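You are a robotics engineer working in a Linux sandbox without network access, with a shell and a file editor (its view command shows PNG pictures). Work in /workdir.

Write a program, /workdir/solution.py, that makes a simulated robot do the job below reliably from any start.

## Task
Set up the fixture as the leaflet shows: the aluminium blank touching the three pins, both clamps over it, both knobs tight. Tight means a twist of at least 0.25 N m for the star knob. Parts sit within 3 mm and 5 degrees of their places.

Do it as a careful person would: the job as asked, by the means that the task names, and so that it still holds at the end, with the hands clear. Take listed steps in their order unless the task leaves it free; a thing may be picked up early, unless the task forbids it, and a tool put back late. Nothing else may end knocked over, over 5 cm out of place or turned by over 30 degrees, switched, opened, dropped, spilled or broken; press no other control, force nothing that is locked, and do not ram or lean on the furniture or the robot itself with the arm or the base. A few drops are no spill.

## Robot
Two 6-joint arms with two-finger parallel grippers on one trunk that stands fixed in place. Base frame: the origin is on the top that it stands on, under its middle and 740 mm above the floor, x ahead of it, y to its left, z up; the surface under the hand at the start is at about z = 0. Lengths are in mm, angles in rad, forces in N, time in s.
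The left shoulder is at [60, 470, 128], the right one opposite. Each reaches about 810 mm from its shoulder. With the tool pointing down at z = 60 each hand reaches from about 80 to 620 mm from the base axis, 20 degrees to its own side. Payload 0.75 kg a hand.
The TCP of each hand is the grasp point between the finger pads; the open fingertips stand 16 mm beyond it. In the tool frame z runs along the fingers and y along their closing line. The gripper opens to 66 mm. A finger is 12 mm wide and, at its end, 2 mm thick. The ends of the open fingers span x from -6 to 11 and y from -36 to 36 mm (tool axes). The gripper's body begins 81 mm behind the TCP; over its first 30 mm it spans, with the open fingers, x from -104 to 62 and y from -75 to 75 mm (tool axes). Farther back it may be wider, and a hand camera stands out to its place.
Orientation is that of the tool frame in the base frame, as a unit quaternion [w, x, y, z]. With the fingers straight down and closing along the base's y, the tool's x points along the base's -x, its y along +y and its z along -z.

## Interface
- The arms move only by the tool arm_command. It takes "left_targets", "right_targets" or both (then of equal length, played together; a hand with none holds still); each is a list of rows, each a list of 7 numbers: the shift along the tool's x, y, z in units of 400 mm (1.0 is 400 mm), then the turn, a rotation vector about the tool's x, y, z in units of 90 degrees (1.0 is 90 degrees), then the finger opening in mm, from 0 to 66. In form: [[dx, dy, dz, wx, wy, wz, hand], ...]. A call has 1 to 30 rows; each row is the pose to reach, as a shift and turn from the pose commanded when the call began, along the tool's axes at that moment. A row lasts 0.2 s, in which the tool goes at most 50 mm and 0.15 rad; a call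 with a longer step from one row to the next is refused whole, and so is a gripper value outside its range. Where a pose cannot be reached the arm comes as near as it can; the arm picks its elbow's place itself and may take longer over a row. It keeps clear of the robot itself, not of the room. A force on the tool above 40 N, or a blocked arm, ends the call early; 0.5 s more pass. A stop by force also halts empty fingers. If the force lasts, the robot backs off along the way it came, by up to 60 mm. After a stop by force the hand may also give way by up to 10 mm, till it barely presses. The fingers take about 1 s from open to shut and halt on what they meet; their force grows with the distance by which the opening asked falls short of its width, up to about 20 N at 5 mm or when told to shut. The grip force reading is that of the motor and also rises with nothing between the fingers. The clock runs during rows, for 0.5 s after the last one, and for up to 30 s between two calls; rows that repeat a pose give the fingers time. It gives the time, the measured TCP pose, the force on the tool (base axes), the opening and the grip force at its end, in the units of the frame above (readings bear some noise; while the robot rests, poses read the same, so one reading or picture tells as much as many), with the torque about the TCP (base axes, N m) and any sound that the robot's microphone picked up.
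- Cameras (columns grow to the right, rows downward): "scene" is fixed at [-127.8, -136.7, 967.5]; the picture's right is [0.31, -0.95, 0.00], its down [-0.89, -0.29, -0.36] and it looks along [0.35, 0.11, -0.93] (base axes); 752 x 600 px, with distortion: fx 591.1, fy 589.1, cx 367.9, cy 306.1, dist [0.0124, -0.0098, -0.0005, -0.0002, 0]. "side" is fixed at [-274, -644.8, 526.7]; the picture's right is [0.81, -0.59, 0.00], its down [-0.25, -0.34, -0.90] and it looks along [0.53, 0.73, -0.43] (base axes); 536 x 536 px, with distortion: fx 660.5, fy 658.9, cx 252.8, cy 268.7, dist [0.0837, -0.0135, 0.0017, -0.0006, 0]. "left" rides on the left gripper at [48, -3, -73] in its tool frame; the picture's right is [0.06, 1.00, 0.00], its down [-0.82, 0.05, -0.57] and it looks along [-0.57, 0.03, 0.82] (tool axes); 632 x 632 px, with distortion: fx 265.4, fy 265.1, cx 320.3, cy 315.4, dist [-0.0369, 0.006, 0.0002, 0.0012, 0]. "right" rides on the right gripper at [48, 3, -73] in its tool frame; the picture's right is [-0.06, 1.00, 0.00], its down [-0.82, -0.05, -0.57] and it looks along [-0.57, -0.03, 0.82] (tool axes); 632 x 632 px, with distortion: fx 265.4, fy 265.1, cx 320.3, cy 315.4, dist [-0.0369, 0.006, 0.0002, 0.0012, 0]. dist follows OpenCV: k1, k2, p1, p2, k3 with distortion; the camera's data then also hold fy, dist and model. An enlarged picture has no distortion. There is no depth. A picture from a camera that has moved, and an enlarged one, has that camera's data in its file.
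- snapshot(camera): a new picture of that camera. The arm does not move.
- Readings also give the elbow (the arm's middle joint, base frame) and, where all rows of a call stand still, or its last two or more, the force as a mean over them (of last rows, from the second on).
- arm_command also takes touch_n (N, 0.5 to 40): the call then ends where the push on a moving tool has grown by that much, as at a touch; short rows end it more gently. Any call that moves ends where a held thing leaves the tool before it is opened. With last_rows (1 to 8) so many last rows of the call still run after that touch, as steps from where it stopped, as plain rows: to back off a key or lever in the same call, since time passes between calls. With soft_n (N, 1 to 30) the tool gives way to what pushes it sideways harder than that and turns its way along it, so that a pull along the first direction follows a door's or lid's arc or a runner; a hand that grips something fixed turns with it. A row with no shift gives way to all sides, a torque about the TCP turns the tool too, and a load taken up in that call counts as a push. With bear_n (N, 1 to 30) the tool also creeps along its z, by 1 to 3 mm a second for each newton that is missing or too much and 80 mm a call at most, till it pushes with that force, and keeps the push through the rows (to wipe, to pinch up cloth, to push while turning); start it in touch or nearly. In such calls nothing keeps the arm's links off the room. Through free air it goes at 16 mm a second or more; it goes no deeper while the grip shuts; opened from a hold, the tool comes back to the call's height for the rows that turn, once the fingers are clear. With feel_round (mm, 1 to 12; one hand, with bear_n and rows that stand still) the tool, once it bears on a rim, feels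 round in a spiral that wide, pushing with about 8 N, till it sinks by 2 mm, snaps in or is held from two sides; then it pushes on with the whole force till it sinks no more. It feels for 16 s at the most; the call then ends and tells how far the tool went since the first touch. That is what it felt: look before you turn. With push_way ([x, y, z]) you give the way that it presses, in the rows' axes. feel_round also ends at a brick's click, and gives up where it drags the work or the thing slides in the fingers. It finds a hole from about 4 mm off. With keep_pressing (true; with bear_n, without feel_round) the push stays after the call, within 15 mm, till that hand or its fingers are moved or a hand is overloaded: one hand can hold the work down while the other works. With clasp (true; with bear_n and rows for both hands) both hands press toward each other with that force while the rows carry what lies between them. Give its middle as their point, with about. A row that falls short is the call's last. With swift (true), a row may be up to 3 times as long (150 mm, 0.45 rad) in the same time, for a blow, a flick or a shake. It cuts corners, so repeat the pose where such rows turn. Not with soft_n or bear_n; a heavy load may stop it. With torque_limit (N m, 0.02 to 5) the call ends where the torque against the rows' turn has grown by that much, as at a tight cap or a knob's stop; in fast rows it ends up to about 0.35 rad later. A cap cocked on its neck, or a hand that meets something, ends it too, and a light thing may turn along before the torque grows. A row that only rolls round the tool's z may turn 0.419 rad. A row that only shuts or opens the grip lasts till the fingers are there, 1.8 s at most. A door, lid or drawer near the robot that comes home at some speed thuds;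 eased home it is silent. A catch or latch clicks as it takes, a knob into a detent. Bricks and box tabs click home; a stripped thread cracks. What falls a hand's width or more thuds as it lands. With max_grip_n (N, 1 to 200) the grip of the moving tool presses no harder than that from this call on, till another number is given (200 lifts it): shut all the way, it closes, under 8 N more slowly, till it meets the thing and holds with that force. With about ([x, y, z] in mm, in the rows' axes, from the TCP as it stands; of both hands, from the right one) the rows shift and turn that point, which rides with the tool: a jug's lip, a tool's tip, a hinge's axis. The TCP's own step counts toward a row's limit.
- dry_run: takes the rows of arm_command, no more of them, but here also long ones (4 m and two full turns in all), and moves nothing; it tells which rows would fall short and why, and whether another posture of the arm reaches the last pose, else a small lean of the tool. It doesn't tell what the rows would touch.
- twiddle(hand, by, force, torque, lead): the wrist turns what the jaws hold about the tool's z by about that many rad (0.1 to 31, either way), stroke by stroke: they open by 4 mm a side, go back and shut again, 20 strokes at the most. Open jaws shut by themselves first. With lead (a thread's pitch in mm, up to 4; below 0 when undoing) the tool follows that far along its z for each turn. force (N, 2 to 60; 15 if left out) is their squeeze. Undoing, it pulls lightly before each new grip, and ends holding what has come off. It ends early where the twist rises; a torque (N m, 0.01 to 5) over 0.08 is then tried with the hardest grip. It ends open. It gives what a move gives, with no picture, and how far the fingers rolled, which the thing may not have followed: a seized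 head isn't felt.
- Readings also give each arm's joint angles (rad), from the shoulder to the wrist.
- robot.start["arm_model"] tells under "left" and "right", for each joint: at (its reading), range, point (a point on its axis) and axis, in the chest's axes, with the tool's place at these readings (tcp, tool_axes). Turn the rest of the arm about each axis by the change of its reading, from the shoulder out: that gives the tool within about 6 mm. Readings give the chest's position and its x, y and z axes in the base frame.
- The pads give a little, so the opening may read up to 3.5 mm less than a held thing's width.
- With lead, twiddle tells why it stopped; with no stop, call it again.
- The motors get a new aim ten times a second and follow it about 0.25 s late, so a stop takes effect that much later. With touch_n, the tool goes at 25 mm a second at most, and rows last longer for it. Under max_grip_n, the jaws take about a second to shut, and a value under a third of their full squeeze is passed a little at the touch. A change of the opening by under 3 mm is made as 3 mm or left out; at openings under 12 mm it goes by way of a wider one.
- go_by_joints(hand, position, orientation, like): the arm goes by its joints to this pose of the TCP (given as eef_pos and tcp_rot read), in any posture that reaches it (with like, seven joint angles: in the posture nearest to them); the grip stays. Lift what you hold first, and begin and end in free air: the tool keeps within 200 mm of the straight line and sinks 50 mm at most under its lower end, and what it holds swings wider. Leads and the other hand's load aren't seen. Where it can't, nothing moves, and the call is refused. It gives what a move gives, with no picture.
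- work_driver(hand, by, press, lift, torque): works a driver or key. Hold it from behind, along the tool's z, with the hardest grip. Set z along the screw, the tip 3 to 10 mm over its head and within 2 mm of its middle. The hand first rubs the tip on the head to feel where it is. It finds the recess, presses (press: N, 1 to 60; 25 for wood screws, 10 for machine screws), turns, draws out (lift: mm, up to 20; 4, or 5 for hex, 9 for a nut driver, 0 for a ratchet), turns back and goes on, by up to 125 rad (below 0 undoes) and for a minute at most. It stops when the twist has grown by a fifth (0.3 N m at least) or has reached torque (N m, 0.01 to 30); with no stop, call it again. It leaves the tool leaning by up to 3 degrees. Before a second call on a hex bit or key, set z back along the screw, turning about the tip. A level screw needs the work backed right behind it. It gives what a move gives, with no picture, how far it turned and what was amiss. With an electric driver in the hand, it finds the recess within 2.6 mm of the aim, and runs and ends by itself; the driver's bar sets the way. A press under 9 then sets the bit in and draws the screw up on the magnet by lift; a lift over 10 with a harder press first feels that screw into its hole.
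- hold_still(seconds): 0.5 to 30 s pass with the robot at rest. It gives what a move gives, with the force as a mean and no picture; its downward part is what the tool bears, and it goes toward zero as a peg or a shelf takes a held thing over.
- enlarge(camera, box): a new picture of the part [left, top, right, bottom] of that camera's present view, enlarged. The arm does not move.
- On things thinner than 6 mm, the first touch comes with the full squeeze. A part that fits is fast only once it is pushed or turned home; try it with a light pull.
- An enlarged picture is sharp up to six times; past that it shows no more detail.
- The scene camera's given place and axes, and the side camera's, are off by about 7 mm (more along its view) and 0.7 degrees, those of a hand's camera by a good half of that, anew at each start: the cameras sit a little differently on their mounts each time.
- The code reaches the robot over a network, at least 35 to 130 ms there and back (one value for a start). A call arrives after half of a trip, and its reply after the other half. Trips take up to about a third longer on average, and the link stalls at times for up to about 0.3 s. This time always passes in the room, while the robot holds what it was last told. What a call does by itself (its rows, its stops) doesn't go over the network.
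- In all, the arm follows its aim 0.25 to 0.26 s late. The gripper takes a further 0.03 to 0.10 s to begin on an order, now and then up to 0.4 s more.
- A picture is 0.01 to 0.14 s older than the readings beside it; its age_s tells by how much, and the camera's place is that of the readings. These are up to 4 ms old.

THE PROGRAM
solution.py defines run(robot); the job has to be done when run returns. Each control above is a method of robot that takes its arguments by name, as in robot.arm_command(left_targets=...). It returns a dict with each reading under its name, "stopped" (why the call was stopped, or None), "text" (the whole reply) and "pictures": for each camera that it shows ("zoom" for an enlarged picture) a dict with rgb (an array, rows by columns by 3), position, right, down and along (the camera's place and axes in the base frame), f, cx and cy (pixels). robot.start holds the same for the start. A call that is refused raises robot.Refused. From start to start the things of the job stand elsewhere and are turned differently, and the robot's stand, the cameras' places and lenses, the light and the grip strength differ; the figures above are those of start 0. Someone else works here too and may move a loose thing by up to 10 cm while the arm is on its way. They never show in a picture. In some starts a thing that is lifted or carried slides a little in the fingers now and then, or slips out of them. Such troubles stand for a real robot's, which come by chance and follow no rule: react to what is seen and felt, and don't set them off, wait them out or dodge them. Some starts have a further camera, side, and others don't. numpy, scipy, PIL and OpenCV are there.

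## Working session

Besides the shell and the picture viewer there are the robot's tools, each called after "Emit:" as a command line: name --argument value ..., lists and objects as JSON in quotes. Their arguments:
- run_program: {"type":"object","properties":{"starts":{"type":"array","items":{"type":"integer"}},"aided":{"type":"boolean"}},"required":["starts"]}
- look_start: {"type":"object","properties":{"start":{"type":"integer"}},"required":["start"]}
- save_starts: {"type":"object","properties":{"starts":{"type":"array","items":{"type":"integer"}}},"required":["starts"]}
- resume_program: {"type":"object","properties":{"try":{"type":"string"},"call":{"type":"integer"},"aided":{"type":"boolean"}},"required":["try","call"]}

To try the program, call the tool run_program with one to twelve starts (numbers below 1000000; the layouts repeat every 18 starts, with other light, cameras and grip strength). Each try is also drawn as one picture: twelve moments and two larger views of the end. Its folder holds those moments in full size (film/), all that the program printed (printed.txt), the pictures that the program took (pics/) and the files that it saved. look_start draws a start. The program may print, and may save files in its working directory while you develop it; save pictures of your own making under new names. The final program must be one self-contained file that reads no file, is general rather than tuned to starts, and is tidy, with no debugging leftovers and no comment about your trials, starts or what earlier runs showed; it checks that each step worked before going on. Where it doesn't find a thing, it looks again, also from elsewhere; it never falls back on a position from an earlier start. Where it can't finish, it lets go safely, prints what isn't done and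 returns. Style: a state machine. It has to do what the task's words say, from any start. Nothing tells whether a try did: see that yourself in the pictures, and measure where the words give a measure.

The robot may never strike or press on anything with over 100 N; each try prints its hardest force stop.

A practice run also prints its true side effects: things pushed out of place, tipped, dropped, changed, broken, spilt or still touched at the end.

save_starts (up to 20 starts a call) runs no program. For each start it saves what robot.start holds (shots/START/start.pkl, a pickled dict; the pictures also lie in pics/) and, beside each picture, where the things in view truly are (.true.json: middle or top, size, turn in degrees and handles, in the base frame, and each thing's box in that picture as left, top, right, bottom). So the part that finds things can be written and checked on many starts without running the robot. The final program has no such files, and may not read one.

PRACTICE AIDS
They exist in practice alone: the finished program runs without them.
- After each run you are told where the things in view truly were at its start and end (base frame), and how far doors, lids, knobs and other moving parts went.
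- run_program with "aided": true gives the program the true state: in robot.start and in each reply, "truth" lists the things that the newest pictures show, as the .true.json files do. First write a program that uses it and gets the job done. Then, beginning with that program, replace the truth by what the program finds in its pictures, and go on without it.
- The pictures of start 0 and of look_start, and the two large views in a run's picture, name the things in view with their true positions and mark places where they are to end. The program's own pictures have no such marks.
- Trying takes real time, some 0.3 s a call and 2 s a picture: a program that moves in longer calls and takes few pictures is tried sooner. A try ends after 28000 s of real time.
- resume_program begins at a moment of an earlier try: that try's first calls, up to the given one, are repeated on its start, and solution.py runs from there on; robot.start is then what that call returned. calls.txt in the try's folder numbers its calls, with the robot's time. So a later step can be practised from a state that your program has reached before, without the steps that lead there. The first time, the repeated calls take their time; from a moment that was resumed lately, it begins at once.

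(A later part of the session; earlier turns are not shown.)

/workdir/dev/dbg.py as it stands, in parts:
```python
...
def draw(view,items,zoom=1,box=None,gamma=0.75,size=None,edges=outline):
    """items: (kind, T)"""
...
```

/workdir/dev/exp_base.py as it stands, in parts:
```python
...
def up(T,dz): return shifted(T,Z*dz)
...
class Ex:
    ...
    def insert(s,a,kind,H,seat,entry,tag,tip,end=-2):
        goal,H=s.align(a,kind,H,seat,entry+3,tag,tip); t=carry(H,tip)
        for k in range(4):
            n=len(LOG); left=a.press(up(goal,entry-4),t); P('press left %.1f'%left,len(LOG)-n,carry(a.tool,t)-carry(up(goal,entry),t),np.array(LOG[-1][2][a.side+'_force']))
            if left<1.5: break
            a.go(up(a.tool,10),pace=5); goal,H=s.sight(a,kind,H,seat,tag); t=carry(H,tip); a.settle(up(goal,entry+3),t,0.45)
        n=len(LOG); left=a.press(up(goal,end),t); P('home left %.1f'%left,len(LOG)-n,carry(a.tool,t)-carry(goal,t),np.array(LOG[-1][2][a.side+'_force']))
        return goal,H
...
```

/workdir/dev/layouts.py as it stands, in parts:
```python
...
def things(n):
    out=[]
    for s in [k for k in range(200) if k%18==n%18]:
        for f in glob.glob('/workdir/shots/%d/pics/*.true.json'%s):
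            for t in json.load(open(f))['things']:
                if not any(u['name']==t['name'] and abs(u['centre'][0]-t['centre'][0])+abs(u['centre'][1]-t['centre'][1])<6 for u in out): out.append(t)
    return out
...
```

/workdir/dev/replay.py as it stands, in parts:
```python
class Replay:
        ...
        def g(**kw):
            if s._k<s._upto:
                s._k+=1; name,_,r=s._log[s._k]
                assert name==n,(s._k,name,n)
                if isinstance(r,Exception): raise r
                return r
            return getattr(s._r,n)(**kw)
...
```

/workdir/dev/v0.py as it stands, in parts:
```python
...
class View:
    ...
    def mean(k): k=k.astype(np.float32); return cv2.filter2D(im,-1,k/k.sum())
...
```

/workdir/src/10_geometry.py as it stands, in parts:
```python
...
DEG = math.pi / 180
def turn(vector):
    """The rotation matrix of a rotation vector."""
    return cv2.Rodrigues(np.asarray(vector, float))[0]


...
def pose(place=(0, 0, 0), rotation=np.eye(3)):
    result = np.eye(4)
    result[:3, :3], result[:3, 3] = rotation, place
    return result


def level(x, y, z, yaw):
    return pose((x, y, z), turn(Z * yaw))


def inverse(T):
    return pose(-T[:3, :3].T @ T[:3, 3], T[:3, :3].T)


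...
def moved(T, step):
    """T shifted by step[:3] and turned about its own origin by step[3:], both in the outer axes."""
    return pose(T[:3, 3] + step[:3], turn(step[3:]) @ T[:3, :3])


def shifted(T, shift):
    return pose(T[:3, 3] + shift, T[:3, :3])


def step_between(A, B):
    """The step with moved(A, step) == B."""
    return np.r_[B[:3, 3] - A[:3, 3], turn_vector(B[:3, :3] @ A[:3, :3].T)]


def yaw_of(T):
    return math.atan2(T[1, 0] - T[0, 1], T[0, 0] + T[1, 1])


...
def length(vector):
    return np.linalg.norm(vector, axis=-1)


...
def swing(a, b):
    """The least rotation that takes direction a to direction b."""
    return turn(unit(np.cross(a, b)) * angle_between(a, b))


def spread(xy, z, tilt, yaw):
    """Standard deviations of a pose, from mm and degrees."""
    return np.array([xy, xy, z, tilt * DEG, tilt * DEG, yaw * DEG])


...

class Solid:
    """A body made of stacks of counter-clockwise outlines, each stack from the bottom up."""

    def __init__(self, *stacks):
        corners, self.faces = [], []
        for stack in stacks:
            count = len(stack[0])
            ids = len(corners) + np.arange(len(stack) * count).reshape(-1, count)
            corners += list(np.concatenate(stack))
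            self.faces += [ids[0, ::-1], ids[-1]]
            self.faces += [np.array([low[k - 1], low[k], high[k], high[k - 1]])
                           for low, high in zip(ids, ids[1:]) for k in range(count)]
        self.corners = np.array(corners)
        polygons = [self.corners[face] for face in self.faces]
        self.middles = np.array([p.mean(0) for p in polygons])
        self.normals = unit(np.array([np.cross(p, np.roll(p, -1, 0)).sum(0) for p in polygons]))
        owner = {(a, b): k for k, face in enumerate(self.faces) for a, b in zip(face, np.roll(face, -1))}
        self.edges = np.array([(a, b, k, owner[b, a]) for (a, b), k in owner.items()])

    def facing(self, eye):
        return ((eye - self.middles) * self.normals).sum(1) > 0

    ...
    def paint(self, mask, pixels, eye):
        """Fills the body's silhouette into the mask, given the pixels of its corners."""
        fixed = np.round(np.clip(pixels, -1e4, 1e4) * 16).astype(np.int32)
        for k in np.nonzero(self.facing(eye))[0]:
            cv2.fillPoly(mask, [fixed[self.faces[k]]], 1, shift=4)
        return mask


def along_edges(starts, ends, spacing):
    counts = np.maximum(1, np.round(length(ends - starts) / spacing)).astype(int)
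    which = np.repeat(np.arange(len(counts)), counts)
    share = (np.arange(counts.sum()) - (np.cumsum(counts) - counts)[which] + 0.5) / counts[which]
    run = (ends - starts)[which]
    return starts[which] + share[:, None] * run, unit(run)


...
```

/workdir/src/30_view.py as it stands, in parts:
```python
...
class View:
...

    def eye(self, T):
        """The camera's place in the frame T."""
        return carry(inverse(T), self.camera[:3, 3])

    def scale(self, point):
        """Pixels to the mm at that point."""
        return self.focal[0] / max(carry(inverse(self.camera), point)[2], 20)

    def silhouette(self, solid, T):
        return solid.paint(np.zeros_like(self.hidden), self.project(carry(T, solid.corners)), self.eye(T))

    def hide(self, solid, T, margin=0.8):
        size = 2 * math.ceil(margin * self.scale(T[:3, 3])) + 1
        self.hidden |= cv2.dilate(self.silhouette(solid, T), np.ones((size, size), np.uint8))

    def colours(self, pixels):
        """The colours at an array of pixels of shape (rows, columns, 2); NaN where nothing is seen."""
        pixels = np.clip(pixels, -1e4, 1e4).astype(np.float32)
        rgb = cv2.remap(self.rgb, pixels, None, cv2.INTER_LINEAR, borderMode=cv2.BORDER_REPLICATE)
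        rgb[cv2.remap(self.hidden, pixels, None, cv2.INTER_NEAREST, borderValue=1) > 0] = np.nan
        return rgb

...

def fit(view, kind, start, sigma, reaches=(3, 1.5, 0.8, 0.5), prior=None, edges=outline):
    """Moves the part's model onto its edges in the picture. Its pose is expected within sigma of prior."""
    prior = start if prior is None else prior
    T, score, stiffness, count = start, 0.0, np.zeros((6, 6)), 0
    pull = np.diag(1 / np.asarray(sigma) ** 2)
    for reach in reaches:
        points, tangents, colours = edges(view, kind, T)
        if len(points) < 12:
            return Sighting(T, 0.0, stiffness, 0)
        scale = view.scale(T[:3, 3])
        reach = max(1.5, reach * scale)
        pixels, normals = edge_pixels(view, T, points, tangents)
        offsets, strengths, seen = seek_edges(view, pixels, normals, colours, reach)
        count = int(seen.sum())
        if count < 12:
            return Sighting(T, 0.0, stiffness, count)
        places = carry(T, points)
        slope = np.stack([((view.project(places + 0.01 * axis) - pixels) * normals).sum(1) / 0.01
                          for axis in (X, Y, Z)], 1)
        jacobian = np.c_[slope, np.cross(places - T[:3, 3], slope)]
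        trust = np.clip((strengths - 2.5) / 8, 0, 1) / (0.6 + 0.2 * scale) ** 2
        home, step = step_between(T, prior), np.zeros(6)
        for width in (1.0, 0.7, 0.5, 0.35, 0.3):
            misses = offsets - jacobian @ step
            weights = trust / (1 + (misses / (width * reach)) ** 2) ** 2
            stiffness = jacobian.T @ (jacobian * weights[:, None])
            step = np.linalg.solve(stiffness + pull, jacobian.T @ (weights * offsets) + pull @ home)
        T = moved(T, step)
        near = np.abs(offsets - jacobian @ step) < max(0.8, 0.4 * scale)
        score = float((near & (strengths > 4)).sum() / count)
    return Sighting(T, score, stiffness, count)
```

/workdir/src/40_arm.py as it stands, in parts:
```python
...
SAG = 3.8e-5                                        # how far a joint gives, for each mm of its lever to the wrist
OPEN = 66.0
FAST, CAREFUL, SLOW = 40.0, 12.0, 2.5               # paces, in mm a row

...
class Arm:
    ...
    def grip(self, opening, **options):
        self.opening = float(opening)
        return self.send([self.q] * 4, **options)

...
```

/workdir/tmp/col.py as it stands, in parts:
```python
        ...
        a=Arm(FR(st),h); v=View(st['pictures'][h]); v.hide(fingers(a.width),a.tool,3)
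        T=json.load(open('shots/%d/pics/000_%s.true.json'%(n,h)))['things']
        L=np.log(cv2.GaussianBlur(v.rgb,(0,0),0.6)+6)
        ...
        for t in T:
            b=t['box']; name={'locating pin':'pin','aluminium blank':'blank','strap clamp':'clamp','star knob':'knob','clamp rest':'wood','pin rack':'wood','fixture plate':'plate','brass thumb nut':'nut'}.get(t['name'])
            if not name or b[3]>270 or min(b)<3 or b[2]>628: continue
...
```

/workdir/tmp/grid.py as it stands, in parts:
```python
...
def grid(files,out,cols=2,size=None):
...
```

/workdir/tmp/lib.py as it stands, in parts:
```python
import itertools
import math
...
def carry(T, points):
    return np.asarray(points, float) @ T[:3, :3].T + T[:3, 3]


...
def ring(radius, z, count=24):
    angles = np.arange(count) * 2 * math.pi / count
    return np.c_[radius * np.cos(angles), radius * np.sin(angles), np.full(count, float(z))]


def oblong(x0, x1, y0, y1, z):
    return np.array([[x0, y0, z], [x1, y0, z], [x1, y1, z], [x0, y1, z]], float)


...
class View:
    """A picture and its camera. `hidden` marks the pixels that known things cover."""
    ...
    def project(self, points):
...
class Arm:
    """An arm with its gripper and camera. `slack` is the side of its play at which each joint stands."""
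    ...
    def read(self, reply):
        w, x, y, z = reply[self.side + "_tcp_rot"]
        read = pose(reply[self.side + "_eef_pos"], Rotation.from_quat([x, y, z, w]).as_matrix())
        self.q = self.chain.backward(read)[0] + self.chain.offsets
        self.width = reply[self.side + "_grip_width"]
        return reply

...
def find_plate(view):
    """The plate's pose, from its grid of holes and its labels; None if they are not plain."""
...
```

View /workdir/tmp/g.jpg

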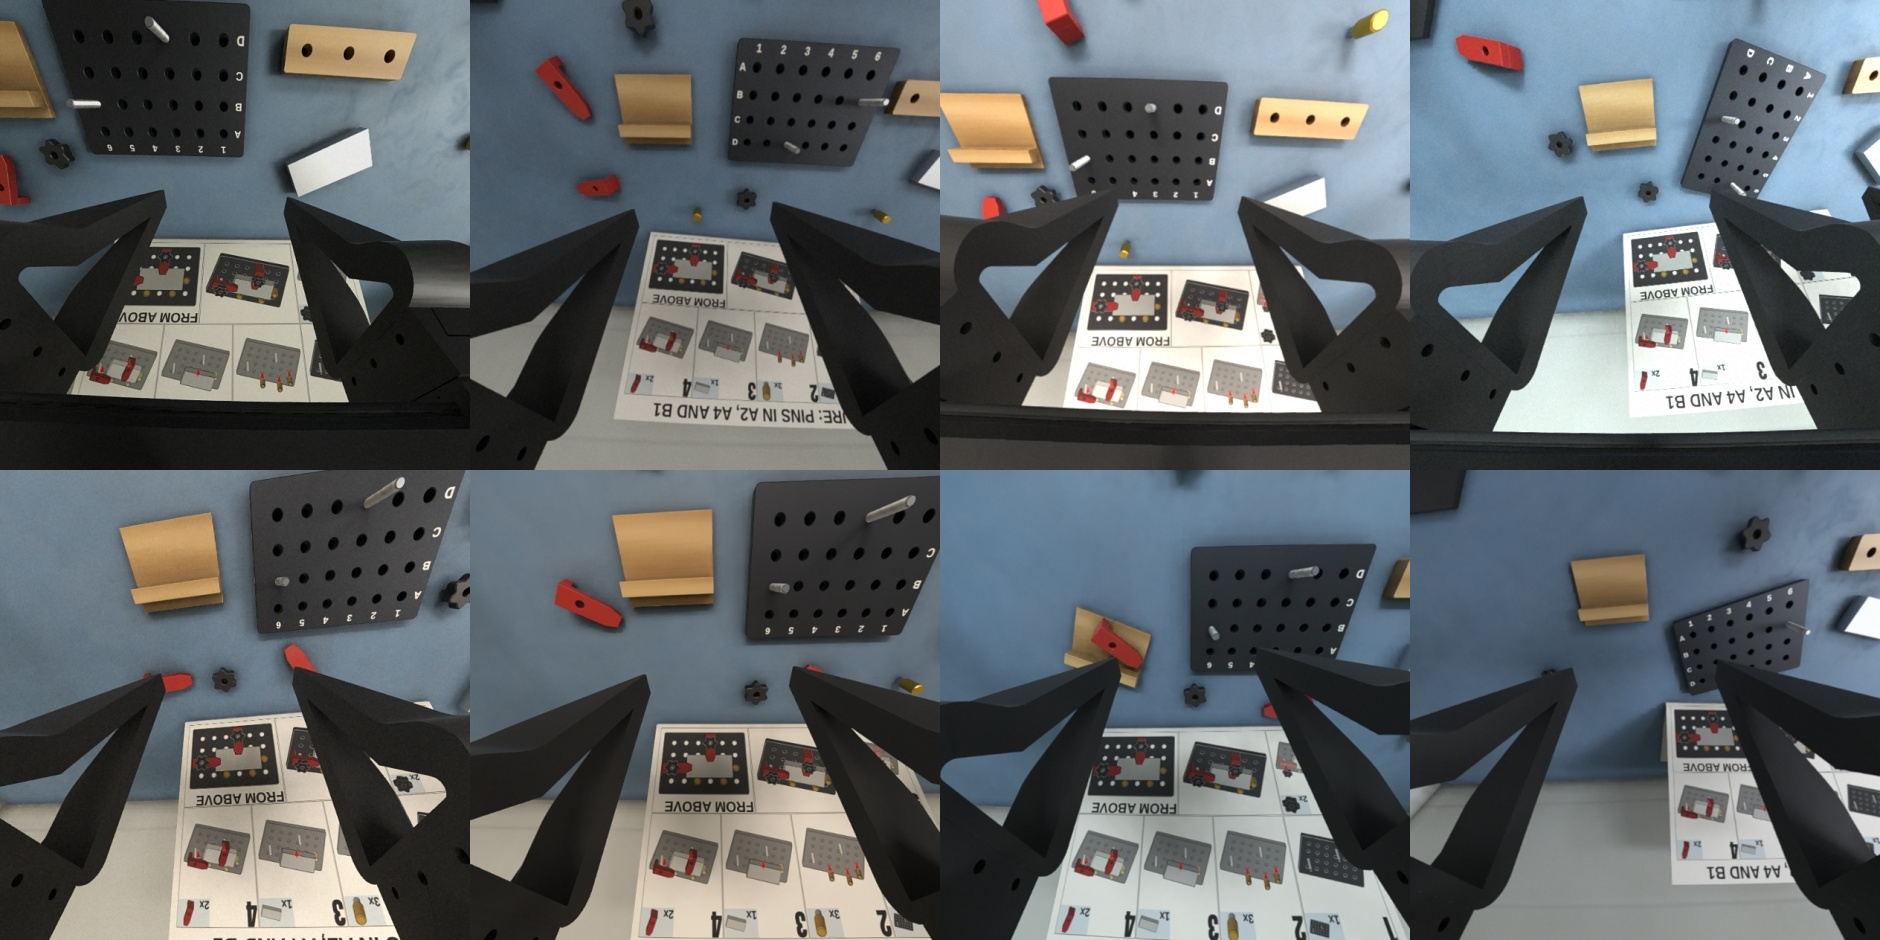

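```bash
cd /workdir && sed -i "s/\['things'\]$/['things']; T=[t for t in T if 'box' in t]/" tmp/col.py && python3 tmp/col.py
```

```text
pin 69
   lum [-0.95 -0.84 -0.35  0.43  0.58] medians [-0.84 -0.72  0.09  0.43]
   R-B [0.74 0.86 1.28 1.51 1.62] medians [0.89 0.96 1.43 1.5 ]
   R-G [0.15 0.2  0.36 0.41 0.43] medians [0.2  0.22 0.4  0.42]
   G-B [0.54 0.65 0.92 1.1  1.21] medians [0.67 0.72 1.04 1.1 ]
   Y [0.33 0.41 0.59 0.71 0.81] medians [0.43 0.49 0.64 0.69]
blank 28
   lum [0.2  0.22 0.34 0.65 0.87] medians [0.22 0.24 0.6  0.86]
   R-B [0.19 0.21 0.28 0.32 0.34] medians [0.2  0.25 0.31 0.34]
   R-G [0.1  0.12 0.15 0.17 0.18] medians [0.11 0.14 0.16 0.17]
   G-B [0.07 0.1  0.13 0.16 0.17] medians [0.08 0.1  0.16 0.17]
   Y [-0.07 -0.06 -0.02  0.01  0.02] medians [-0.07 -0.03 -0.    0.01]
clamp 43
   lum [-1.53 -0.88 -0.5  -0.08  0.12] medians [-0.67 -0.6  -0.18  0.08]
   R-B [0.86 0.98 1.37 1.57 1.8 ] medians [0.95 1.18 1.51 1.54]
   R-G [0.73 0.83 1.14 1.3  1.5 ] medians [0.78 0.98 1.24 1.28]
   G-B [0.05 0.12 0.22 0.3  0.41] medians [0.16 0.19 0.27 0.3 ]
   Y [-1.23 -1.08 -0.92 -0.65 -0.54] medians [-1.02 -0.97 -0.79 -0.62]
knob 55
   lum [-2.47 -1.68 -0.94 -0.67 -0.59] medians [-1.46 -1.06 -0.75 -0.71]
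   R-B [-0.08 -0.    0.28  0.44  0.97] medians [0.06 0.19 0.32 0.33]
   R-G [-0.06 -0.01  0.15  0.22  0.44] medians [0.04 0.1  0.17 0.18]
   G-B [-0.05 -0.01  0.13  0.21  0.56] medians [0.04 0.09 0.15 0.16]
   Y [-0.2  -0.07 -0.01  0.06  0.24] medians [-0.04 -0.03 -0.    0.02]
wood 73
   lum [-1.9  -0.47  0.12  0.26  0.36] medians [-0.02  0.07  0.18  0.29]
   R-B [0.63 0.7  0.84 0.98 1.32] medians [0.69 0.75 0.9  0.94]
   R-G [0.25 0.31 0.36 0.43 0.58] medians [0.3  0.33 0.38 0.41]
   G-B [0.34 0.39 0.48 0.56 0.74] medians [0.39 0.42 0.52 0.53]
   Y [-0.01  0.07  0.12  0.16  0.24] medians [0.07 0.09 0.14 0.15]
table 108
   lum [-0.86 -0.22  0.    0.16  0.31] medians [-0.01 -0.    0.    0.01]
   R-B [-0.08 -0.04  0.    0.06  0.69] medians [-0.02 -0.    0.01  0.03]
   R-G [-0.05 -0.03  0.    0.04  0.32] medians [-0.02 -0.    0.01  0.02]
   G-B [-0.04 -0.02  0.    0.03  0.37] medians [-0.02 -0.    0.01  0.01]
   Y [-0.04 -0.03 -0.    0.02  0.06] medians [-0.02 -0.01  0.    0.02]
plate 20
   lum [-2.91 -1.7  -0.89 -0.39 -0.32] medians [-1.15 -1.1  -0.54 -0.53]
   R-B [-0.06  0.01  0.22  0.26  0.77] medians [0.18 0.19 0.23 0.24]
   R-G [-0.04  0.01  0.13  0.16  0.34] medians [0.1  0.11 0.14 0.15]
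   G-B [-0.05 -0.01  0.08  0.12  0.43] medians [0.07 0.07 0.09 0.1 ]
   Y [-0.17 -0.09 -0.04  0.02  0.12] medians [-0.06 -0.06 -0.03 -0.02]
nut 52
   lum [-1.93 -1.12 -0.1   0.48  0.59] medians [-1.06 -0.98  0.35  0.54]
   R-B [0.72 0.77 1.2  1.74 2.37] medians [0.77 0.87 1.39 1.53]
   R-G [0.09 0.16 0.3  0.44 0.78] medians [0.18 0.21 0.39 0.41]
   G-B [0.54 0.59 0.88 1.27 1.74] medians [0.6  0.67 1.03 1.17]
   Y [0.3  0.4  0.56 0.84 1.16] medians [0.43 0.46 0.67 0.78]
```

```bash
cd /workdir && python3 - <<'EOF'
exec(open('dev/dbg.py').read())
class FR:
    def __init__(s,st): s.start=st
ims=[]
for n,cam,h in ((0,'side','right'),(4,'side','right'),(0,'scene','right')):
    st=pickle.load(open('shots/%d/start.pkl'%n,'rb')); a=Arm(FR(st),h); v=View(st['pictures'][cam]); T=a.tool
    px=v.project(carry(T,[[0,0,-90]]))[0]; r=110; z=640/(2*r); o=px-r
    im=(255*(v.rgb[:,:,::-1]/255)**0.55).astype(np.uint8); im=cv2.warpAffine(im,np.array([[z,0,-o[0]*z],[0,z,-o[1]*z]]),(640,640),flags=cv2.INTER_CUBIC)
    for loop,c in ((oblong(-104,62,-75,75,-81),(0,255,0)),(oblong(-104,62,-75,75,-111),(0,160,0)),(oblong(46,50,-2,2,-73),(0,0,255)),(oblong(0,9,-33,33,16),(255,0,0))):
        cv2.polylines(im,[np.int32((v.project(carry(T,loop))-o)*z)],True,c,1,cv2.LINE_AA)
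    ims.append(im)
grid(ims,'tmp/g.jpg',3)
EOF
```

```text
(no output)
```

View /workdir/tmp/g.jpg

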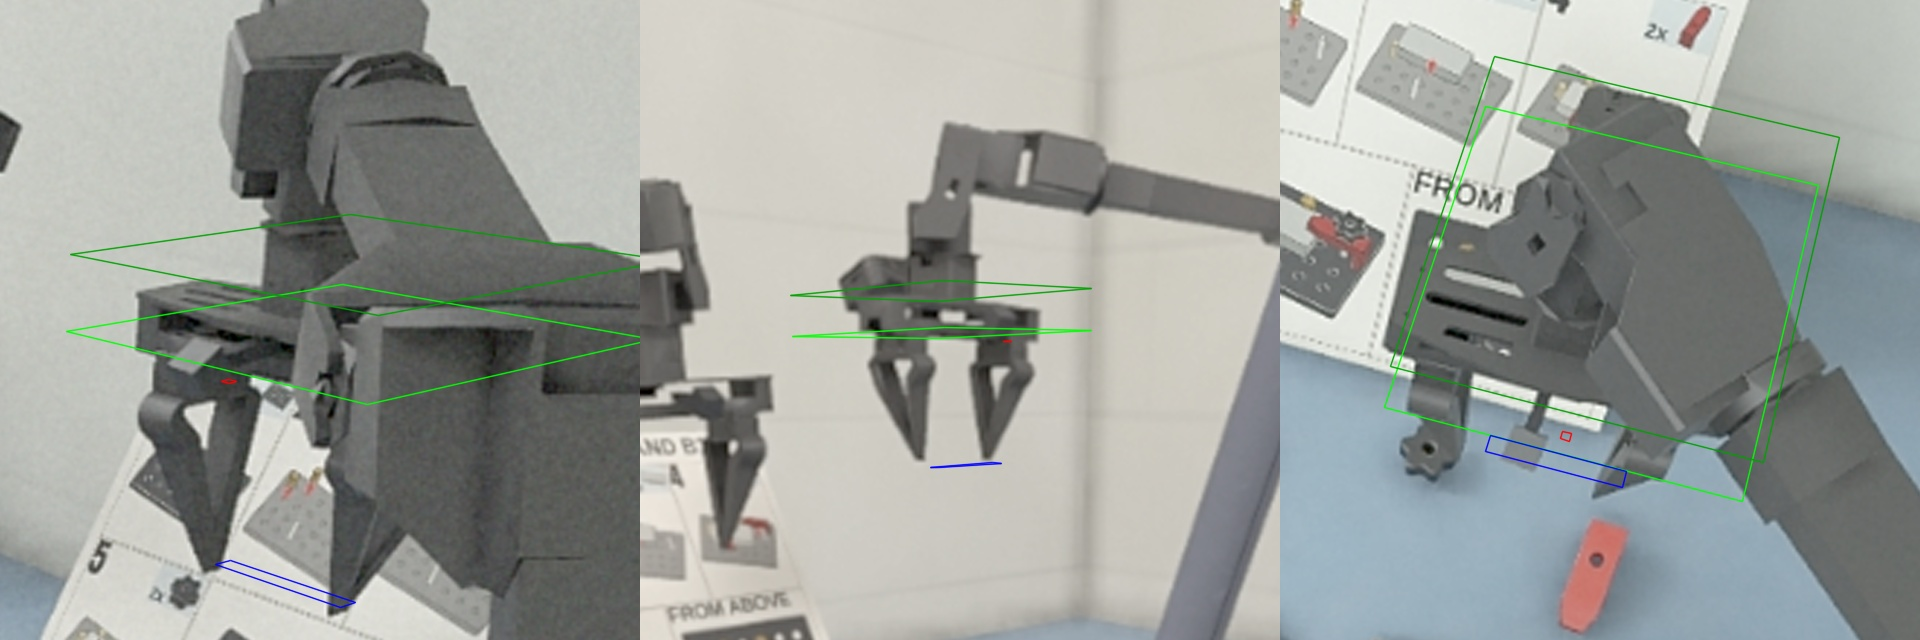

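```bash
cd /workdir && python3 - <<'EOF'
exec(open('dev/dbg.py').read())
ims=[]
for n,cam in ((4,'side'),(1,'side'),(14,'scene')):
    st=pickle.load(open('shots/%d/start.pkl'%n,'rb'))
    if cam not in st['pictures']: cam='scene'
    v=View(st['pictures'][cam]); z=640/v.rgb.shape[0]
    im=cv2.resize((255*(v.rgb[:,:,::-1]/255)**0.6).astype(np.uint8),None,fx=z,fy=z)
    for c,loops in (((0,0),((50,0),(50,25),(25,60),(25,200),(25,400))),((60,470),((100,0),(55,30),(55,160))),((60,-470),((100,0),(55,30),(55,160)))):
        for r,h in loops: cv2.polylines(im,[np.int32(v.project(ring(r,h)+[*c,0])*z)],True,(0,255,0),1,cv2.LINE_AA)
    ims.append(im)
grid(ims,'tmp/g.jpg',3,660)
print(np.array(st['arm_model']['left']['range']).round(2).tolist())
EOF
```

```text
[[-3.05, 3.05], [-1.82, 1.22], [0.0, 0.0], [0.03, 3.11], [-3.05, 3.05], [-1.83, 2.2], [-3.05, 3.05]]
```

View /workdir/tmp/g.jpg

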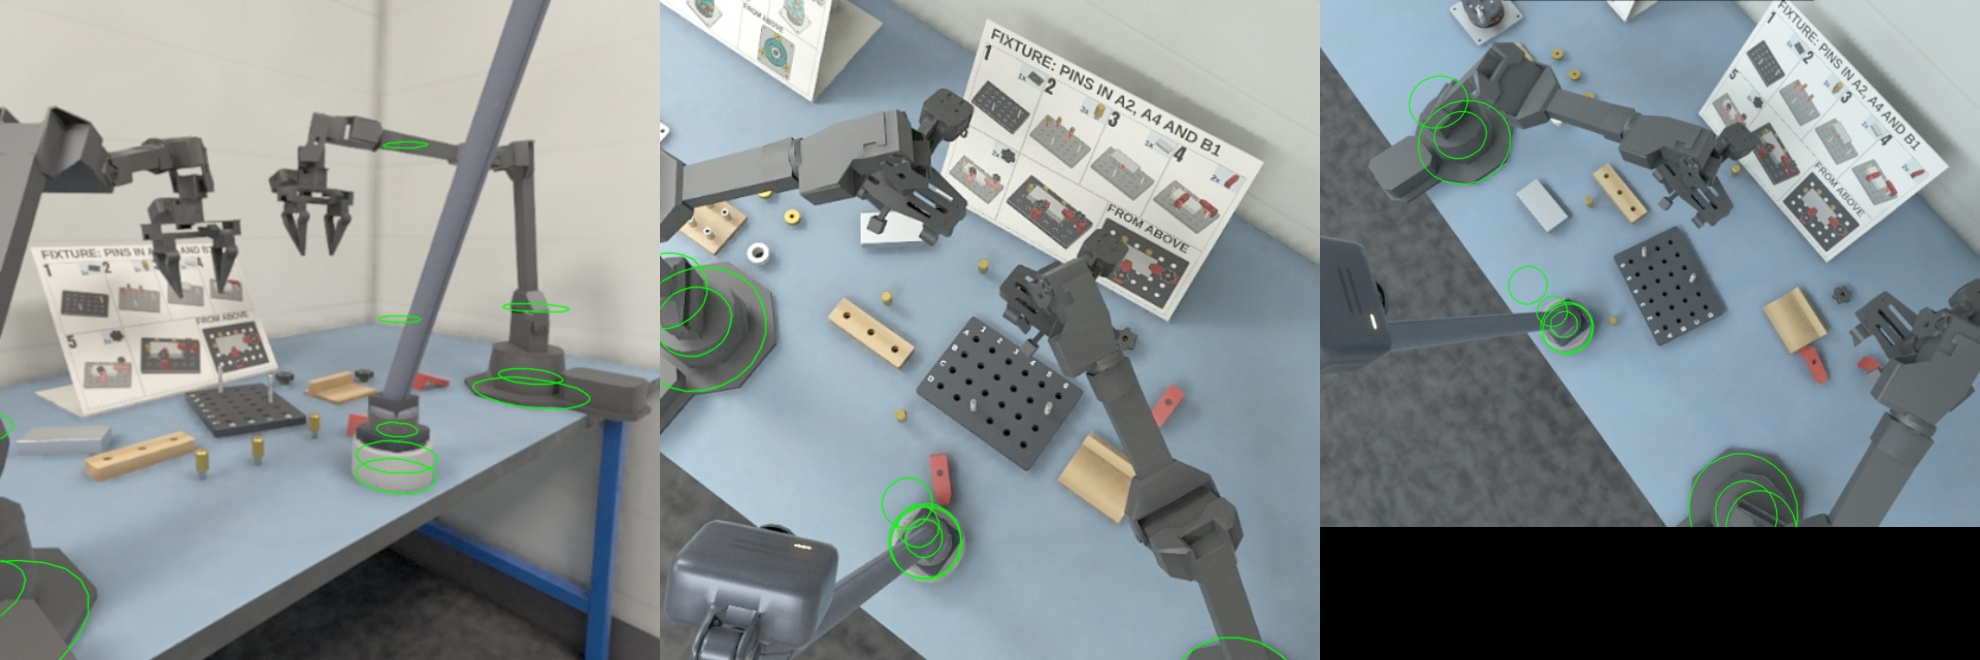

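```bash
cd /workdir && cp -r src tmp/src_v1 && cat > src/00_head.py <<'EOF'
"""Sets up the fixture: pins in A2, A4 and B1, the blank against them, a clamp and a knob on each stud.

Everything is found with the hand cameras, by fitting models of the things to their edges. The plate
also serves to calibrate the arms. `Job`, at the end of the file, is the state machine.
"""
import enum
import itertools
import math

import cv2
import numpy as np
from scipy.spatial.transform import Rotation
EOF
python3 - <<'EOF'
import re
p='/workdir/src/10_geometry.py'; s=open(p).read()
s=s.replace('''def step_between(A, B):''','''def up(T, height):
    return shifted(T, Z * height)


def down(yaw):
    """The rotation of a tool that points straight down. At yaw 0 its camera is on the robot's side."""
    return turn(Z * yaw) @ np.diag([-1.0, 1, -1])


def spins(count):
    return [level(0, 0, 0, k * 2 * math.pi / count) for k in range(count)]


def step_between(A, B):''')
s=s.replace('''        corners, self.faces = [], []
        for stack in stacks:''','''        corners, self.faces, self.pieces = [], [], [np.concatenate(stack) for stack in stacks]
        for stack in stacks:''')
s=s.replace('''    def facing(self, eye):''','''    def frame(self, spacing):
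        """Points along all the edges, one for each cube of that size."""
        points = along_edges(*self.corners[self.edges[:, :2].T], spacing / 2)[0]
        return points[np.unique(np.round(points / spacing), axis=0, return_index=True)[1]]

    def facing(self, eye):''')
s=s.replace('''class Solid:''','''def box(x0, x1, y0, y1, z0, z1):
    return [oblong(x0, x1, y0, y1, z) for z in (z0, z1)]


def rod(*steps):
    return [ring(radius, z) for radius, z in steps]


class Solid:''')
open(p,'w').write(s)
EOF
cat > src/20_things.py <<'EOF'
# ---------------------------------------------------------------- the things of the job
# The plate's frame lies in the middle of its top face: x runs from column 1 to 6, y from row D to A.

PLATE_HALF = np.array([102.0, 73.0])
PLATE_HEIGHT = 16.0
STUD_HEIGHT = 48.0
SHANK = 13.0
BLANK_HALF = np.array([54.0, 26.0, 10.0])
CLAMP_HEIGHT = 32.0
KNOB_HEIGHT = 22.0
THREAD_START = 39.0                                 # a knob slides down its stud to this height
THREAD_LEAD = 1.25
OPEN = 66.0
PINCH = np.array([4.0, 0, 10])                      # the point of the tool that is laid on a part

LIGHT = np.array([0.33, 0.34, 0.33])                # weights of red, green and blue
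DARK = np.array([0.0, -0.3, -0.7])
WARM = np.array([1.0, 0, -1])
GREEN = np.array([-1.0, 2, -1])


def hole(name):
    return np.array([30.0 * int(name[1]) - 105, 45 - 30.0 * "ABCD".index(name[0]), 0])


PIN_HOLES = ("A2", "A4", "B1")
STUDS = {"D3": 90 * DEG, "B6": 180 * DEG}           # with the way that the clamp's nose points
HOLES = np.array([hole(row + column) for row in "ABCD" for column in "123456" if row + column not in STUDS])
LABELS = np.array([hole("A" + column) + 19.5 * Y for column in "123456"]
                  + [hole(row + "1") - 18 * X for row in "ABCD"])
BLANK_SEAT = pose((hole("B1")[0] + 8 + BLANK_HALF[0], hole("A2")[1] - 8 - BLANK_HALF[1], BLANK_HALF[2]))


class Grip:
    """A way to hold a part. `held` is the part's pose in the tool frame."""

    def __init__(self, held, width, seats):
        self.held, self.width, self.seats = held, width, seats
        self.opening, self.release = min(OPEN, width + 22), width + 9


def grips(point, across, width, seating=-1, pinch=PINCH):
    """The grips across one direction of a part, all round it. Those within `seating` degrees can seat it."""
    result = []
    for y, lean in itertools.product((across, -across), range(-165, 181, 15)):
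        z = turn(across * lean * DEG) @ (Y if across[2] else -Z)
        rotation = np.array([np.cross(y, z), y, z]).T
        result.append(Grip(inverse(pose(point - rotation @ pinch, rotation)), width, abs(lean) <= seating))
    return result


class Kind:
    """A kind of thing.

    shown: the piece that stands out in a picture; shade: tells its pixels from their tones;
    colour: the weights that make its edge; rims: loops that show inside its outline;
    symmetry: how many turns about z leave it the same; rests: for each way in which it can lie,
    what is up then, and how often it has to be turned over from there.
    """

    def __init__(self, stacks, shown, colour, shade=None, rims=(), symmetry=1, rests=(), holds=()):
        self.body, self.shown, self.colour, self.shade = Solid(*stacks), Solid(*shown), np.array(colour), shade
        self.rims, self.spins, self.grips = [loop[::-1] for loop in rims], spins(symmetry), holds
        self.middle = (self.shown.corners.min(0) + self.shown.corners.max(0)) / 2
        self.radius = length(self.body.corners - self.middle).max()
        self.rests, self.turnovers = {}, {}
        for rest, (top, self.turnovers[rest]) in dict(rests).items():
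            rotation = swing(np.array(top, float), Z) if top[2] > -1 else turn(Y * math.pi)
            lowest = (self.body.corners @ rotation[2]).min()
            self.rests[rest] = pose([*-(rotation @ self.middle)[:2], -lowest], rotation)


def star(inset, z):
    angles = np.arange(48) * math.pi / 24
    radii = 16.6 + 2.4 * np.cos(6 * angles) - inset
    return np.c_[radii * np.cos(angles), radii * np.sin(angles), np.full(48, float(z))]


def strap(inset, z):
    side = np.array([[-24 + inset, 12 - inset], [32, 12 - inset], [46 - inset, 7 - 0.7 * inset]])
    return np.c_[np.r_[side * [1, -1], side[::-1]], np.full(6, float(z))]


def slab(z):
    corners = [[1, 1], [-1, 1], [-1, -1], [1, -1]] * (PLATE_HALF - 6)
    arcs = ring(6, z, 12)
    return np.concatenate([arcs[np.arange(3 * k, 3 * k + 4) % 12] + [*c, 0] for k, c in enumerate(corners)])


def is_gold(light, warm, green):
    return (green > 0.28) & (warm > 0.45)


def is_silver(light, warm, green):
    return (light > -0.15) & (warm > 0.13) & (warm < 0.5) & (abs(green) < 0.15)


def is_red(light, warm, green):
    return (green < -0.35) & (warm > 0.45)


def is_black(light, warm, green):
    return (1.5 * warm - light > 0.72) & (light < -0.25) & (warm < 0.55)


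def is_table(light, warm, green):
    return (warm < 0.14) & (abs(green) < 0.14) & (1.5 * warm - light < 0.8)


PIN_HEAD = rod((8, SHANK), (8, 35.5), (6.5, 37))
PIN = Kind([rod((4, 0), (5, 1), (5, SHANK)), PIN_HEAD], [PIN_HEAD], (0.6, 0.4, -1), is_gold, symmetry=12,
           rests={"upright": (Z, 0), "side": (X, 1)}, holds=grips(27 * Z, Y, 16, seating=15))

BLANK = Kind([box(-54, 54, -26, 26, -10, 10)], [box(-54, 54, -26, 26, 9.7, 9.8)], (1, 0, 0), is_silver, symmetry=2,
             rests={"upright": (Z, 0)}, holds=grips(5 * Z, Y, 52, seating=15))

CLAMP_PARTS = [box(-24, -14, -12, 12, 0, 20),
               [strap(0.6, 20), strap(0, 20.6), strap(0, 31.4), strap(0.6, CLAMP_HEIGHT)]]
CLAMP = Kind(CLAMP_PARTS, CLAMP_PARTS, (1, -0.6, -0.4), is_red,
             rests={"upright": ((-20, 0, 59.4), 0), "level": (Z, 0.3), "heel": (X, 1),
                    "left": (Y, 2), "right": (-Y, 2), "back": (-Z, 2)},
             holds=grips(np.array([8, 0, 28]), Y, 24, seating=15) + grips(np.array([14, 0, 26]), Z, 12))

KNOB_STAR = [star(1, 10), star(0, 11), star(0, 21), star(1, KNOB_HEIGHT)]
KNOB = Kind([rod((10, 0), (10, 10)), KNOB_STAR], [KNOB_STAR], DARK, is_black, [ring(4.5, 21)], symmetry=6,
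            rests={"upright": (Z, 0), "side": (Y, 1), "back": (-Z, 2)},
            holds=grips(17 * Z, Y, 33, seating=0, pinch=10 * Z) + grips(16 * Z, X, 38))
SCREWING = next(grip for grip in KNOB.grips if grip.seats)

PLATE_SLAB = [slab(-PLATE_HEIGHT), slab(-0.8), slab(0) * [*(1 - 0.8 / PLATE_HALF), 1]]
PLATE = Kind([PLATE_SLAB], [PLATE_SLAB], DARK, rims=[ring(5.2, -0.6, 16) + place for place in HOLES])
STUD_RODS = Solid(*[[loop + hole(name) for loop in rod((4, 0), (4, STUD_HEIGHT))] for name in STUDS])


class Step:
    """A step of the leaflet. The seats are the part's poses on the plate that do equally well.

    The part's tip meets its mate `entry` mm over the seat. The part sits well if none of its probes
    lies more than `slack` mm aside.
    """

    def __init__(self, name, kind, seat, variants, entry, tip, probes, slack):
        self.name, self.kind, self.entry, self.slack = name, kind, entry, slack
        self.seats = [seat @ spin for spin in spins(variants)]
        self.tip, self.probes = np.array(tip, float), np.array(probes, float)


STEPS = (
    [Step("pin in " + name, PIN, pose(hole(name) - SHANK * Z), 18, SHANK, (0, 0, 0), [25 * Z], 2.2)
     for name in PIN_HOLES]
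    + [Step("blank against the pins", BLANK, BLANK_SEAT, 2, 24, (0, 0, -10), BLANK.shown.corners, 1.1)]
    + [Step("clamp on " + name, CLAMP, level(*hole(name), yaw), 1, STUD_HEIGHT - 20, 20 * Z, CLAMP.shown.corners, 2.3)
       for name, yaw in STUDS.items()]
    + [Step("knob tight on " + name, KNOB, pose(hole(name) + THREAD_START * Z), 12, STUD_HEIGHT - THREAD_START,
            (0, 0, 0), [16 * Z], 2.5) for name in STUDS])

# A finger from its root to its tip, in the tool frame: z, least and most x, and how far its inner
# and its outer face stand out from the opening.
FINGER = np.array([[-70, -20, 20, 8.0, 26.0], [-52, -25, 26, 7.0, 25.5], [-45, -26, 29.5, 6.4, 25.5],
                   [-36, -21, 27, 5.5, 24.5], [-29, -18.2, 18.2, 4.8, 21.9], [16, -0.4, 9.4, -0.1, 1.3]])
# The rail, the camera, the bracket opposite to it, and the wrist.
GRIPPER = Solid(box(-40, 40, -75, 75, -111, -81), box(36, 62, -16, 16, -90, -62),
                box(-104, -35, -30, 30, -150, -81), box(-40, 40, -40, 40, -240, -111))


def fingers(opening):
    half = opening / 2
    return Solid([oblong(x0, x1, half + inner, half + outer, z) for z, x0, x1, inner, outer in FINGER],
                 [oblong(x0, x1, -half - outer, -half - inner, z) for z, x0, x1, inner, outer in FINGER])
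EOF
python3 - <<'EOF'
p='/workdir/src/30_view.py'; s=open(p).read()
s=s.replace('''    def eye(self, T):''','''    def ground(self, pixel, z):
        """Where the pixel's ray comes down to height z; far off if it never does."""
        flat = cv2.undistortPoints(np.array([[pixel]], float), self.matrix, self.dist).ravel()
        ray = self.camera[:3, :3] @ [*flat, 1]
        return self.camera[:3, 3] + ray * (self.camera[2, 3] - z) / max(-ray[2], 0.01)

    def eye(self, T):''')
s=s.replace('''    def colours(self, pixels):''','''    @functools.cached_property
    def tones(self):
        """How much lighter, warmer and greener than the blue table each pixel is, as logarithms."""
        shades = np.log(cv2.GaussianBlur(self.rgb, (0, 0), 0.6) + 6) @ np.float32([LIGHT, WARM, GREEN]).T
        sample = shades[::4, ::4].reshape(-1, 3)
        sample = sample[sample[:, 0] > min(math.log(60), np.percentile(sample[:, 0], 70))]
        table = np.median(sample[sample[:, 1] <= np.percentile(sample[:, 1], 20)], 0)
        for _ in range(3):
            misses = np.abs((sample - table) / (0.5, 0.1, 0.08)).max(1)
            table = np.median(sample[misses <= max(1, misses.min())], 0)
        return np.moveaxis(shades - table, -1, 0)

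    def colours(self, pixels):''')
open(p,'w').write(s)
p='/workdir/src/00_head.py'; s=open(p).read().replace('import itertools','import functools\nimport itertools'); open(p,'w').write(s)
EOF
cat > src/52_parts.py <<'EOF'
# ---------------------------------------------------------------- finding the parts

WORK_AREA = np.array([[-20, -560], [620, 560]])
ON_FLOOR = spread(10, 1.5, 1.5, 12)                 # what is unknown of a part that lies as its rest has it,
PROPPED = spread(10, 8, 15, 12)                     # and of one that may lie on something else


class Find:
    """A part as it was seen: how it rests, where, how free that pose is, and how well it matched."""

    def __init__(self, kind, rest, T, sigma, score):
        self.kind, self.rest, self.pose, self.sigma, self.score = kind, rest, T, sigma, score
        self.place = carry(T, kind.middle)


class Blob:
    """A patch of a part's colour, in a window of the picture."""

    def __init__(self, view, kind, mask):
        rows, columns = np.nonzero(mask)
        self.view, self.kind, self.middle = view, kind, np.array([columns.mean(), rows.mean()])
        margin = math.ceil(kind.radius * view.scale(view.ground(self.middle, 15))) + 4
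        self.corner = np.array([columns.min(), rows.min()]) - margin
        window = np.s_[rows.min():rows.max() + 2 * margin + 1, columns.min():columns.max() + 2 * margin + 1]
        self.mask, self.open = np.pad(mask, margin)[window], np.pad(view.hidden == 0, margin)[window]
        self.tones = np.stack([np.pad(tone, margin)[window] for tone in view.tones], -1)

    def cover(self, solid, T):
        pixels = self.view.project(carry(T, solid.corners)) - self.corner
        return solid.paint(np.zeros(self.mask.shape, np.uint8), pixels, self.view.eye(T)) > 0

    def centred(self, T):
        """T, shifted along the floor till the part's silhouette has its middle on the blob's."""
        for _ in range(2):
            rows, columns = np.nonzero(self.cover(self.kind.shown, T) & self.open)
            if len(rows):
                z, middle = carry(T, self.kind.middle)[2], self.corner + [columns.mean(), rows.mean()]
                T = shifted(T, self.view.ground(self.middle, z) - self.view.ground(middle, z))
        return T

    def match(self, T):
        """How well the part at T accounts for the blob, and the rest of its body for what else is there."""
        whole, body = self.cover(self.kind.shown, T), self.cover(self.kind.body, T)
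        shown, rest = whole & self.open, body & ~whole & self.open
        score = (shown & self.mask).sum() / (shown | self.mask & ~body).sum()
        around = self.open & ~body & ~self.mask
        if rest.any() and around.any():
            light, warm, _ = (self.tones[rest] - np.median(self.tones[around], 0)).T
            score -= 0.5 * ((abs(warm) < 0.1) & (abs(light) < 0.5)).sum() / body.sum()
        return score * (shown.sum() / max(whole.sum(), 1)) ** 0.25

    def refine(self, rest, T, sigma):
        """Fits the part to its edges, turning it about its middle."""
        seen = fit(self.view, self.kind, T, sigma, (5, 3, 1.5, 0.8, 0.5), pivot=self.kind.middle)
        return Find(self.kind, rest, seen.pose, sigma, self.match(seen.pose) * (0.6 + 0.4 * seen.score))

    def identify(self, floor):
        """The likeliest way for the part to lie there."""
        kind, guesses = self.kind, []
        x, y, _ = self.view.ground(self.middle, floor + 15)
        for rest, stance in kind.rests.items():
            period = 360 // len(kind.spins) if abs(stance[2, 2]) > 0.999 else 360
            poses = [self.centred(level(x, y, floor, yaw * DEG) @ stance) for yaw in range(0, period, 15)]
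            guesses += sorted(((self.match(T), rest, T) for T in poses), key=lambda guess: -guess[0])[:2]
        guesses.sort(key=lambda guess: -guess[0])
        finds = [self.refine(rest, T, sigma) for match, rest, T in guesses if match > guesses[0][0] - 0.15
                 for sigma in (ON_FLOOR, PROPPED)]
        return max(finds, key=lambda find: find.score - 0.05 * (find.sigma is PROPPED)
                   - 0.015 * math.ceil(kind.turnovers[find.rest]))


def find_parts(view, kind, floor, near=None, within=math.inf):
    """The parts of that kind in the view, the plainest first. `floor` tells the height under a place."""
    mask = (kind.shade(*view.tones) & (view.hidden == 0)).astype(np.uint8)
    mask = cv2.morphologyEx(mask, cv2.MORPH_OPEN, np.ones((3, 3), np.uint8))
    mask = cv2.morphologyEx(mask, cv2.MORPH_CLOSE, np.ones((3, 3), np.uint8))
    usual = np.prod(np.sort(np.ptp(kind.shown.corners, axis=0))[1:])
    count, labels, stats, middles = cv2.connectedComponentsWithStats(mask)
    finds = []
    for k in range(1, count):
        place = view.ground(middles[k], 15)
        area = stats[k, cv2.CC_STAT_AREA] / view.scale(place) ** 2
        if (0.25 < area / usual < 2.2 and ((place[:2] > WORK_AREA[0]) & (place[:2] < WORK_AREA[1])).all()
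                and (near is None or length((place - near)[:2]) < within)):
            outlines = cv2.findContours((labels == k).astype(np.uint8), cv2.RETR_EXTERNAL, cv2.CHAIN_APPROX_NONE)[0]
            filled = cv2.drawContours(np.zeros_like(mask), outlines, -1, 1, cv2.FILLED) > 0
            finds.append(Blob(view, kind, filled & (view.hidden == 0)).identify(floor(place)))
    return sorted(finds, key=lambda find: -find.score)


def coloured_share(view, kind, T):
    """The share of the part's silhouette that has its colour."""
    shown = (view.silhouette(kind.shown, T) > 0) & (view.hidden == 0)
    return (kind.shade(*view.tones) & shown).sum() / max(shown.sum(), 1)
EOF
python3 - <<'EOF'
p='/workdir/src/30_view.py'; s=open(p).read()
s=s.replace('''def fit(view, kind, start, sigma, reaches=(3, 1.5, 0.8, 0.5), prior=None, edges=outline):
    """Moves the part's model onto its edges in the picture. Its pose is expected within sigma of prior."""
    prior = start if prior is None else prior
    T, score, stiffness, count = start, 0.0, np.zeros((6, 6)), 0
''','''def fit(view, kind, start, sigma, reaches=(3, 1.5, 0.8, 0.5), pivot=(0, 0, 0), edges=outline):
    """Moves the thing's model onto its edges. Its pose about the pivot is expected within sigma of start."""
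    T, score, stiffness, count, pivot = start, 0.0, np.zeros((6, 6)), 0, pose(pivot)
''')
s=s.replace("np.cross(places - T[:3, 3], slope)]","np.cross(places - (T @ pivot)[:3, 3], slope)]")
s=s.replace("home, step = step_between(T, prior), np.zeros(6)","home, step = step_between(T @ pivot, start @ pivot), np.zeros(6)")
s=s.replace("        T = moved(T, step)\n","        T = moved(T @ pivot, step) @ inverse(pivot)\n")
open(p,'w').write(s)
p='/workdir/src/40_arm.py'; s=open(p).read().replace("OPEN = 66.0\n",""); open(p,'w').write(s)
EOF
cat > tmp/det.py <<'EOF'
exec(open('dev/dbg.py').read())
import time
sys.path.insert(0,'dev'); from layouts import things
ids=[int(a) for a in sys.argv[1:]] or list(range(18))+list(range(108,126))
class FR:
    def __init__(s,st): s.start=st
K={'locating pin':PIN,'aluminium blank':BLANK,'strap clamp':CLAMP,'star knob':KNOB}
good={k:[] for k in K}; bad={k:[] for k in K}; miss=[]; ims=[]; t0=time.time()
for n in ids:
    st=pickle.load(open('shots/%d/start.pkl'%n,'rb')); TT=things(n)
    for h in ('left','right'):
        a=Arm(FR(st),h); v=View(st['pictures'][h]); v.hide(fingers(a.width),a.tool,4)
        P=find_plate(v)
        if P is not None:
            P=fit(v,PLATE,P,spread(5,5,2,2),(5,3,1.5,0.8)).pose; C=level(*P[:2,3],16,yaw_of(P))@inverse(P); v.camera=C@v.camera; v.hide(PLATE.body,C@P,3); v.hide(STUD_RODS,C@P,3)
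        T=[t for t in json.load(open('shots/%d/pics/000_%s.true.json'%(n,h)))['things'] if 'box' in t]
        for name,k in K.items():
            F=find_parts(v,k,lambda p:0); hit=set()
            for f in F:
                px=v.project(f.place); m=[i for i,t in enumerate(T) if t['name']==name and t['box'][0]-5<px[0]<t['box'][2]+5 and t['box'][1]-5<px[1]<t['box'][3]+5]
                if m: good[name].append((f.score,f.rest,f.sigma is PROPPED,P is not None)); hit.add(m[0])
                else: bad[name].append((round(f.score,2),n,h[0],int(f.place[0]),int(f.place[1])))
                if (m and (f.score<0.55 or f.rest!='upright')) or (not m and f.score>0.55):
                    im=draw(v,[(k,f.pose)],size=150); cv2.putText(im,'%d%s %s %.2f'%(n,h[0],f.rest[:5],f.score),(2,12),0,0.42,(0,255,255) if m else (0,0,255),1); ims.append(im)
            for i,t in enumerate(T):
                if t['name']==name and i not in hit and t['box'][3]<265 and min(t['box'])>3 and t['box'][2]<628: miss.append((n,h,name,t['box']))
for k in K:
    g=np.array([x[0] for x in good[k]]); print(k,len(g),np.percentile(g,[0,10,50,90]),'propped',sum(x[2] for x in good[k]),'false',len(bad[k]),sorted(bad[k])[::-1][:6])
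print(miss,time.time()-t0); grid(ims[:96],'tmp/g.jpg',12)
EOF
python3 tmp/det.py
```

```text
locating pin 77 [0.41 0.53 0.66 0.78] propped 43 false 47 [(np.float64(0.72), 111, 'l', 323, 458), (np.float64(0.7), 15, 'l', 343, 547), (np.float64(0.69), 118, 'l', 332, 438), (np.float64(0.69), 118, 'l', 323, 374), (np.float64(0.69), 7, 'l', 336, 540), (np.float64(0.68), 114, 'l', 328, 547)]
aluminium blank 36 [0.53 0.76 0.95 0.98] propped 3 false 44 [(np.float64(0.61), 110, 'l', 603, -94), (np.float64(0.58), 125, 'l', 605, -95), (np.float64(0.58), 118, 'r', 573, -281), (np.float64(0.58), 13, 'r', 589, -191), (np.float64(0.58), 12, 'r', 583, -217), (np.float64(0.58), 10, 'r', 569, -300)]
strap clamp 46 [0.54 0.8  0.92 0.95] propped 3 false 17 [(np.float64(0.79), 125, 'l', 148, -139), (np.float64(0.72), 122, 'l', 333, -349), (np.float64(0.49), 9, 'l', 543, 58), (np.float64(0.45), 14, 'l', 619, -22), (np.float64(0.44), 16, 'r', 595, 23), (np.float64(0.43), 1, 'r', 579, 151)]
star knob 76 [0.37 0.61 0.85 0.92] propped 3 false 99 [(np.float64(0.73), 109, 'l', 468, 17), (np.float64(0.67), 115, 'l', 361, 226), (np.float64(0.67), 109, 'l', 593, 185), (np.float64(0.66), 17, 'l', 394, 104), (np.float64(0.61), 15, 'l', 158, 424), (np.float64(0.61), 5, 'l', 175, 62)]
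[(1, 'left', 'strap clamp', [11, 183, 59, 240]), (1, 'left', 'star knob', [41, 175, 79, 208]), (6, 'right', 'strap clamp', [435, 241, 471, 264])] 106.74967908859253
```

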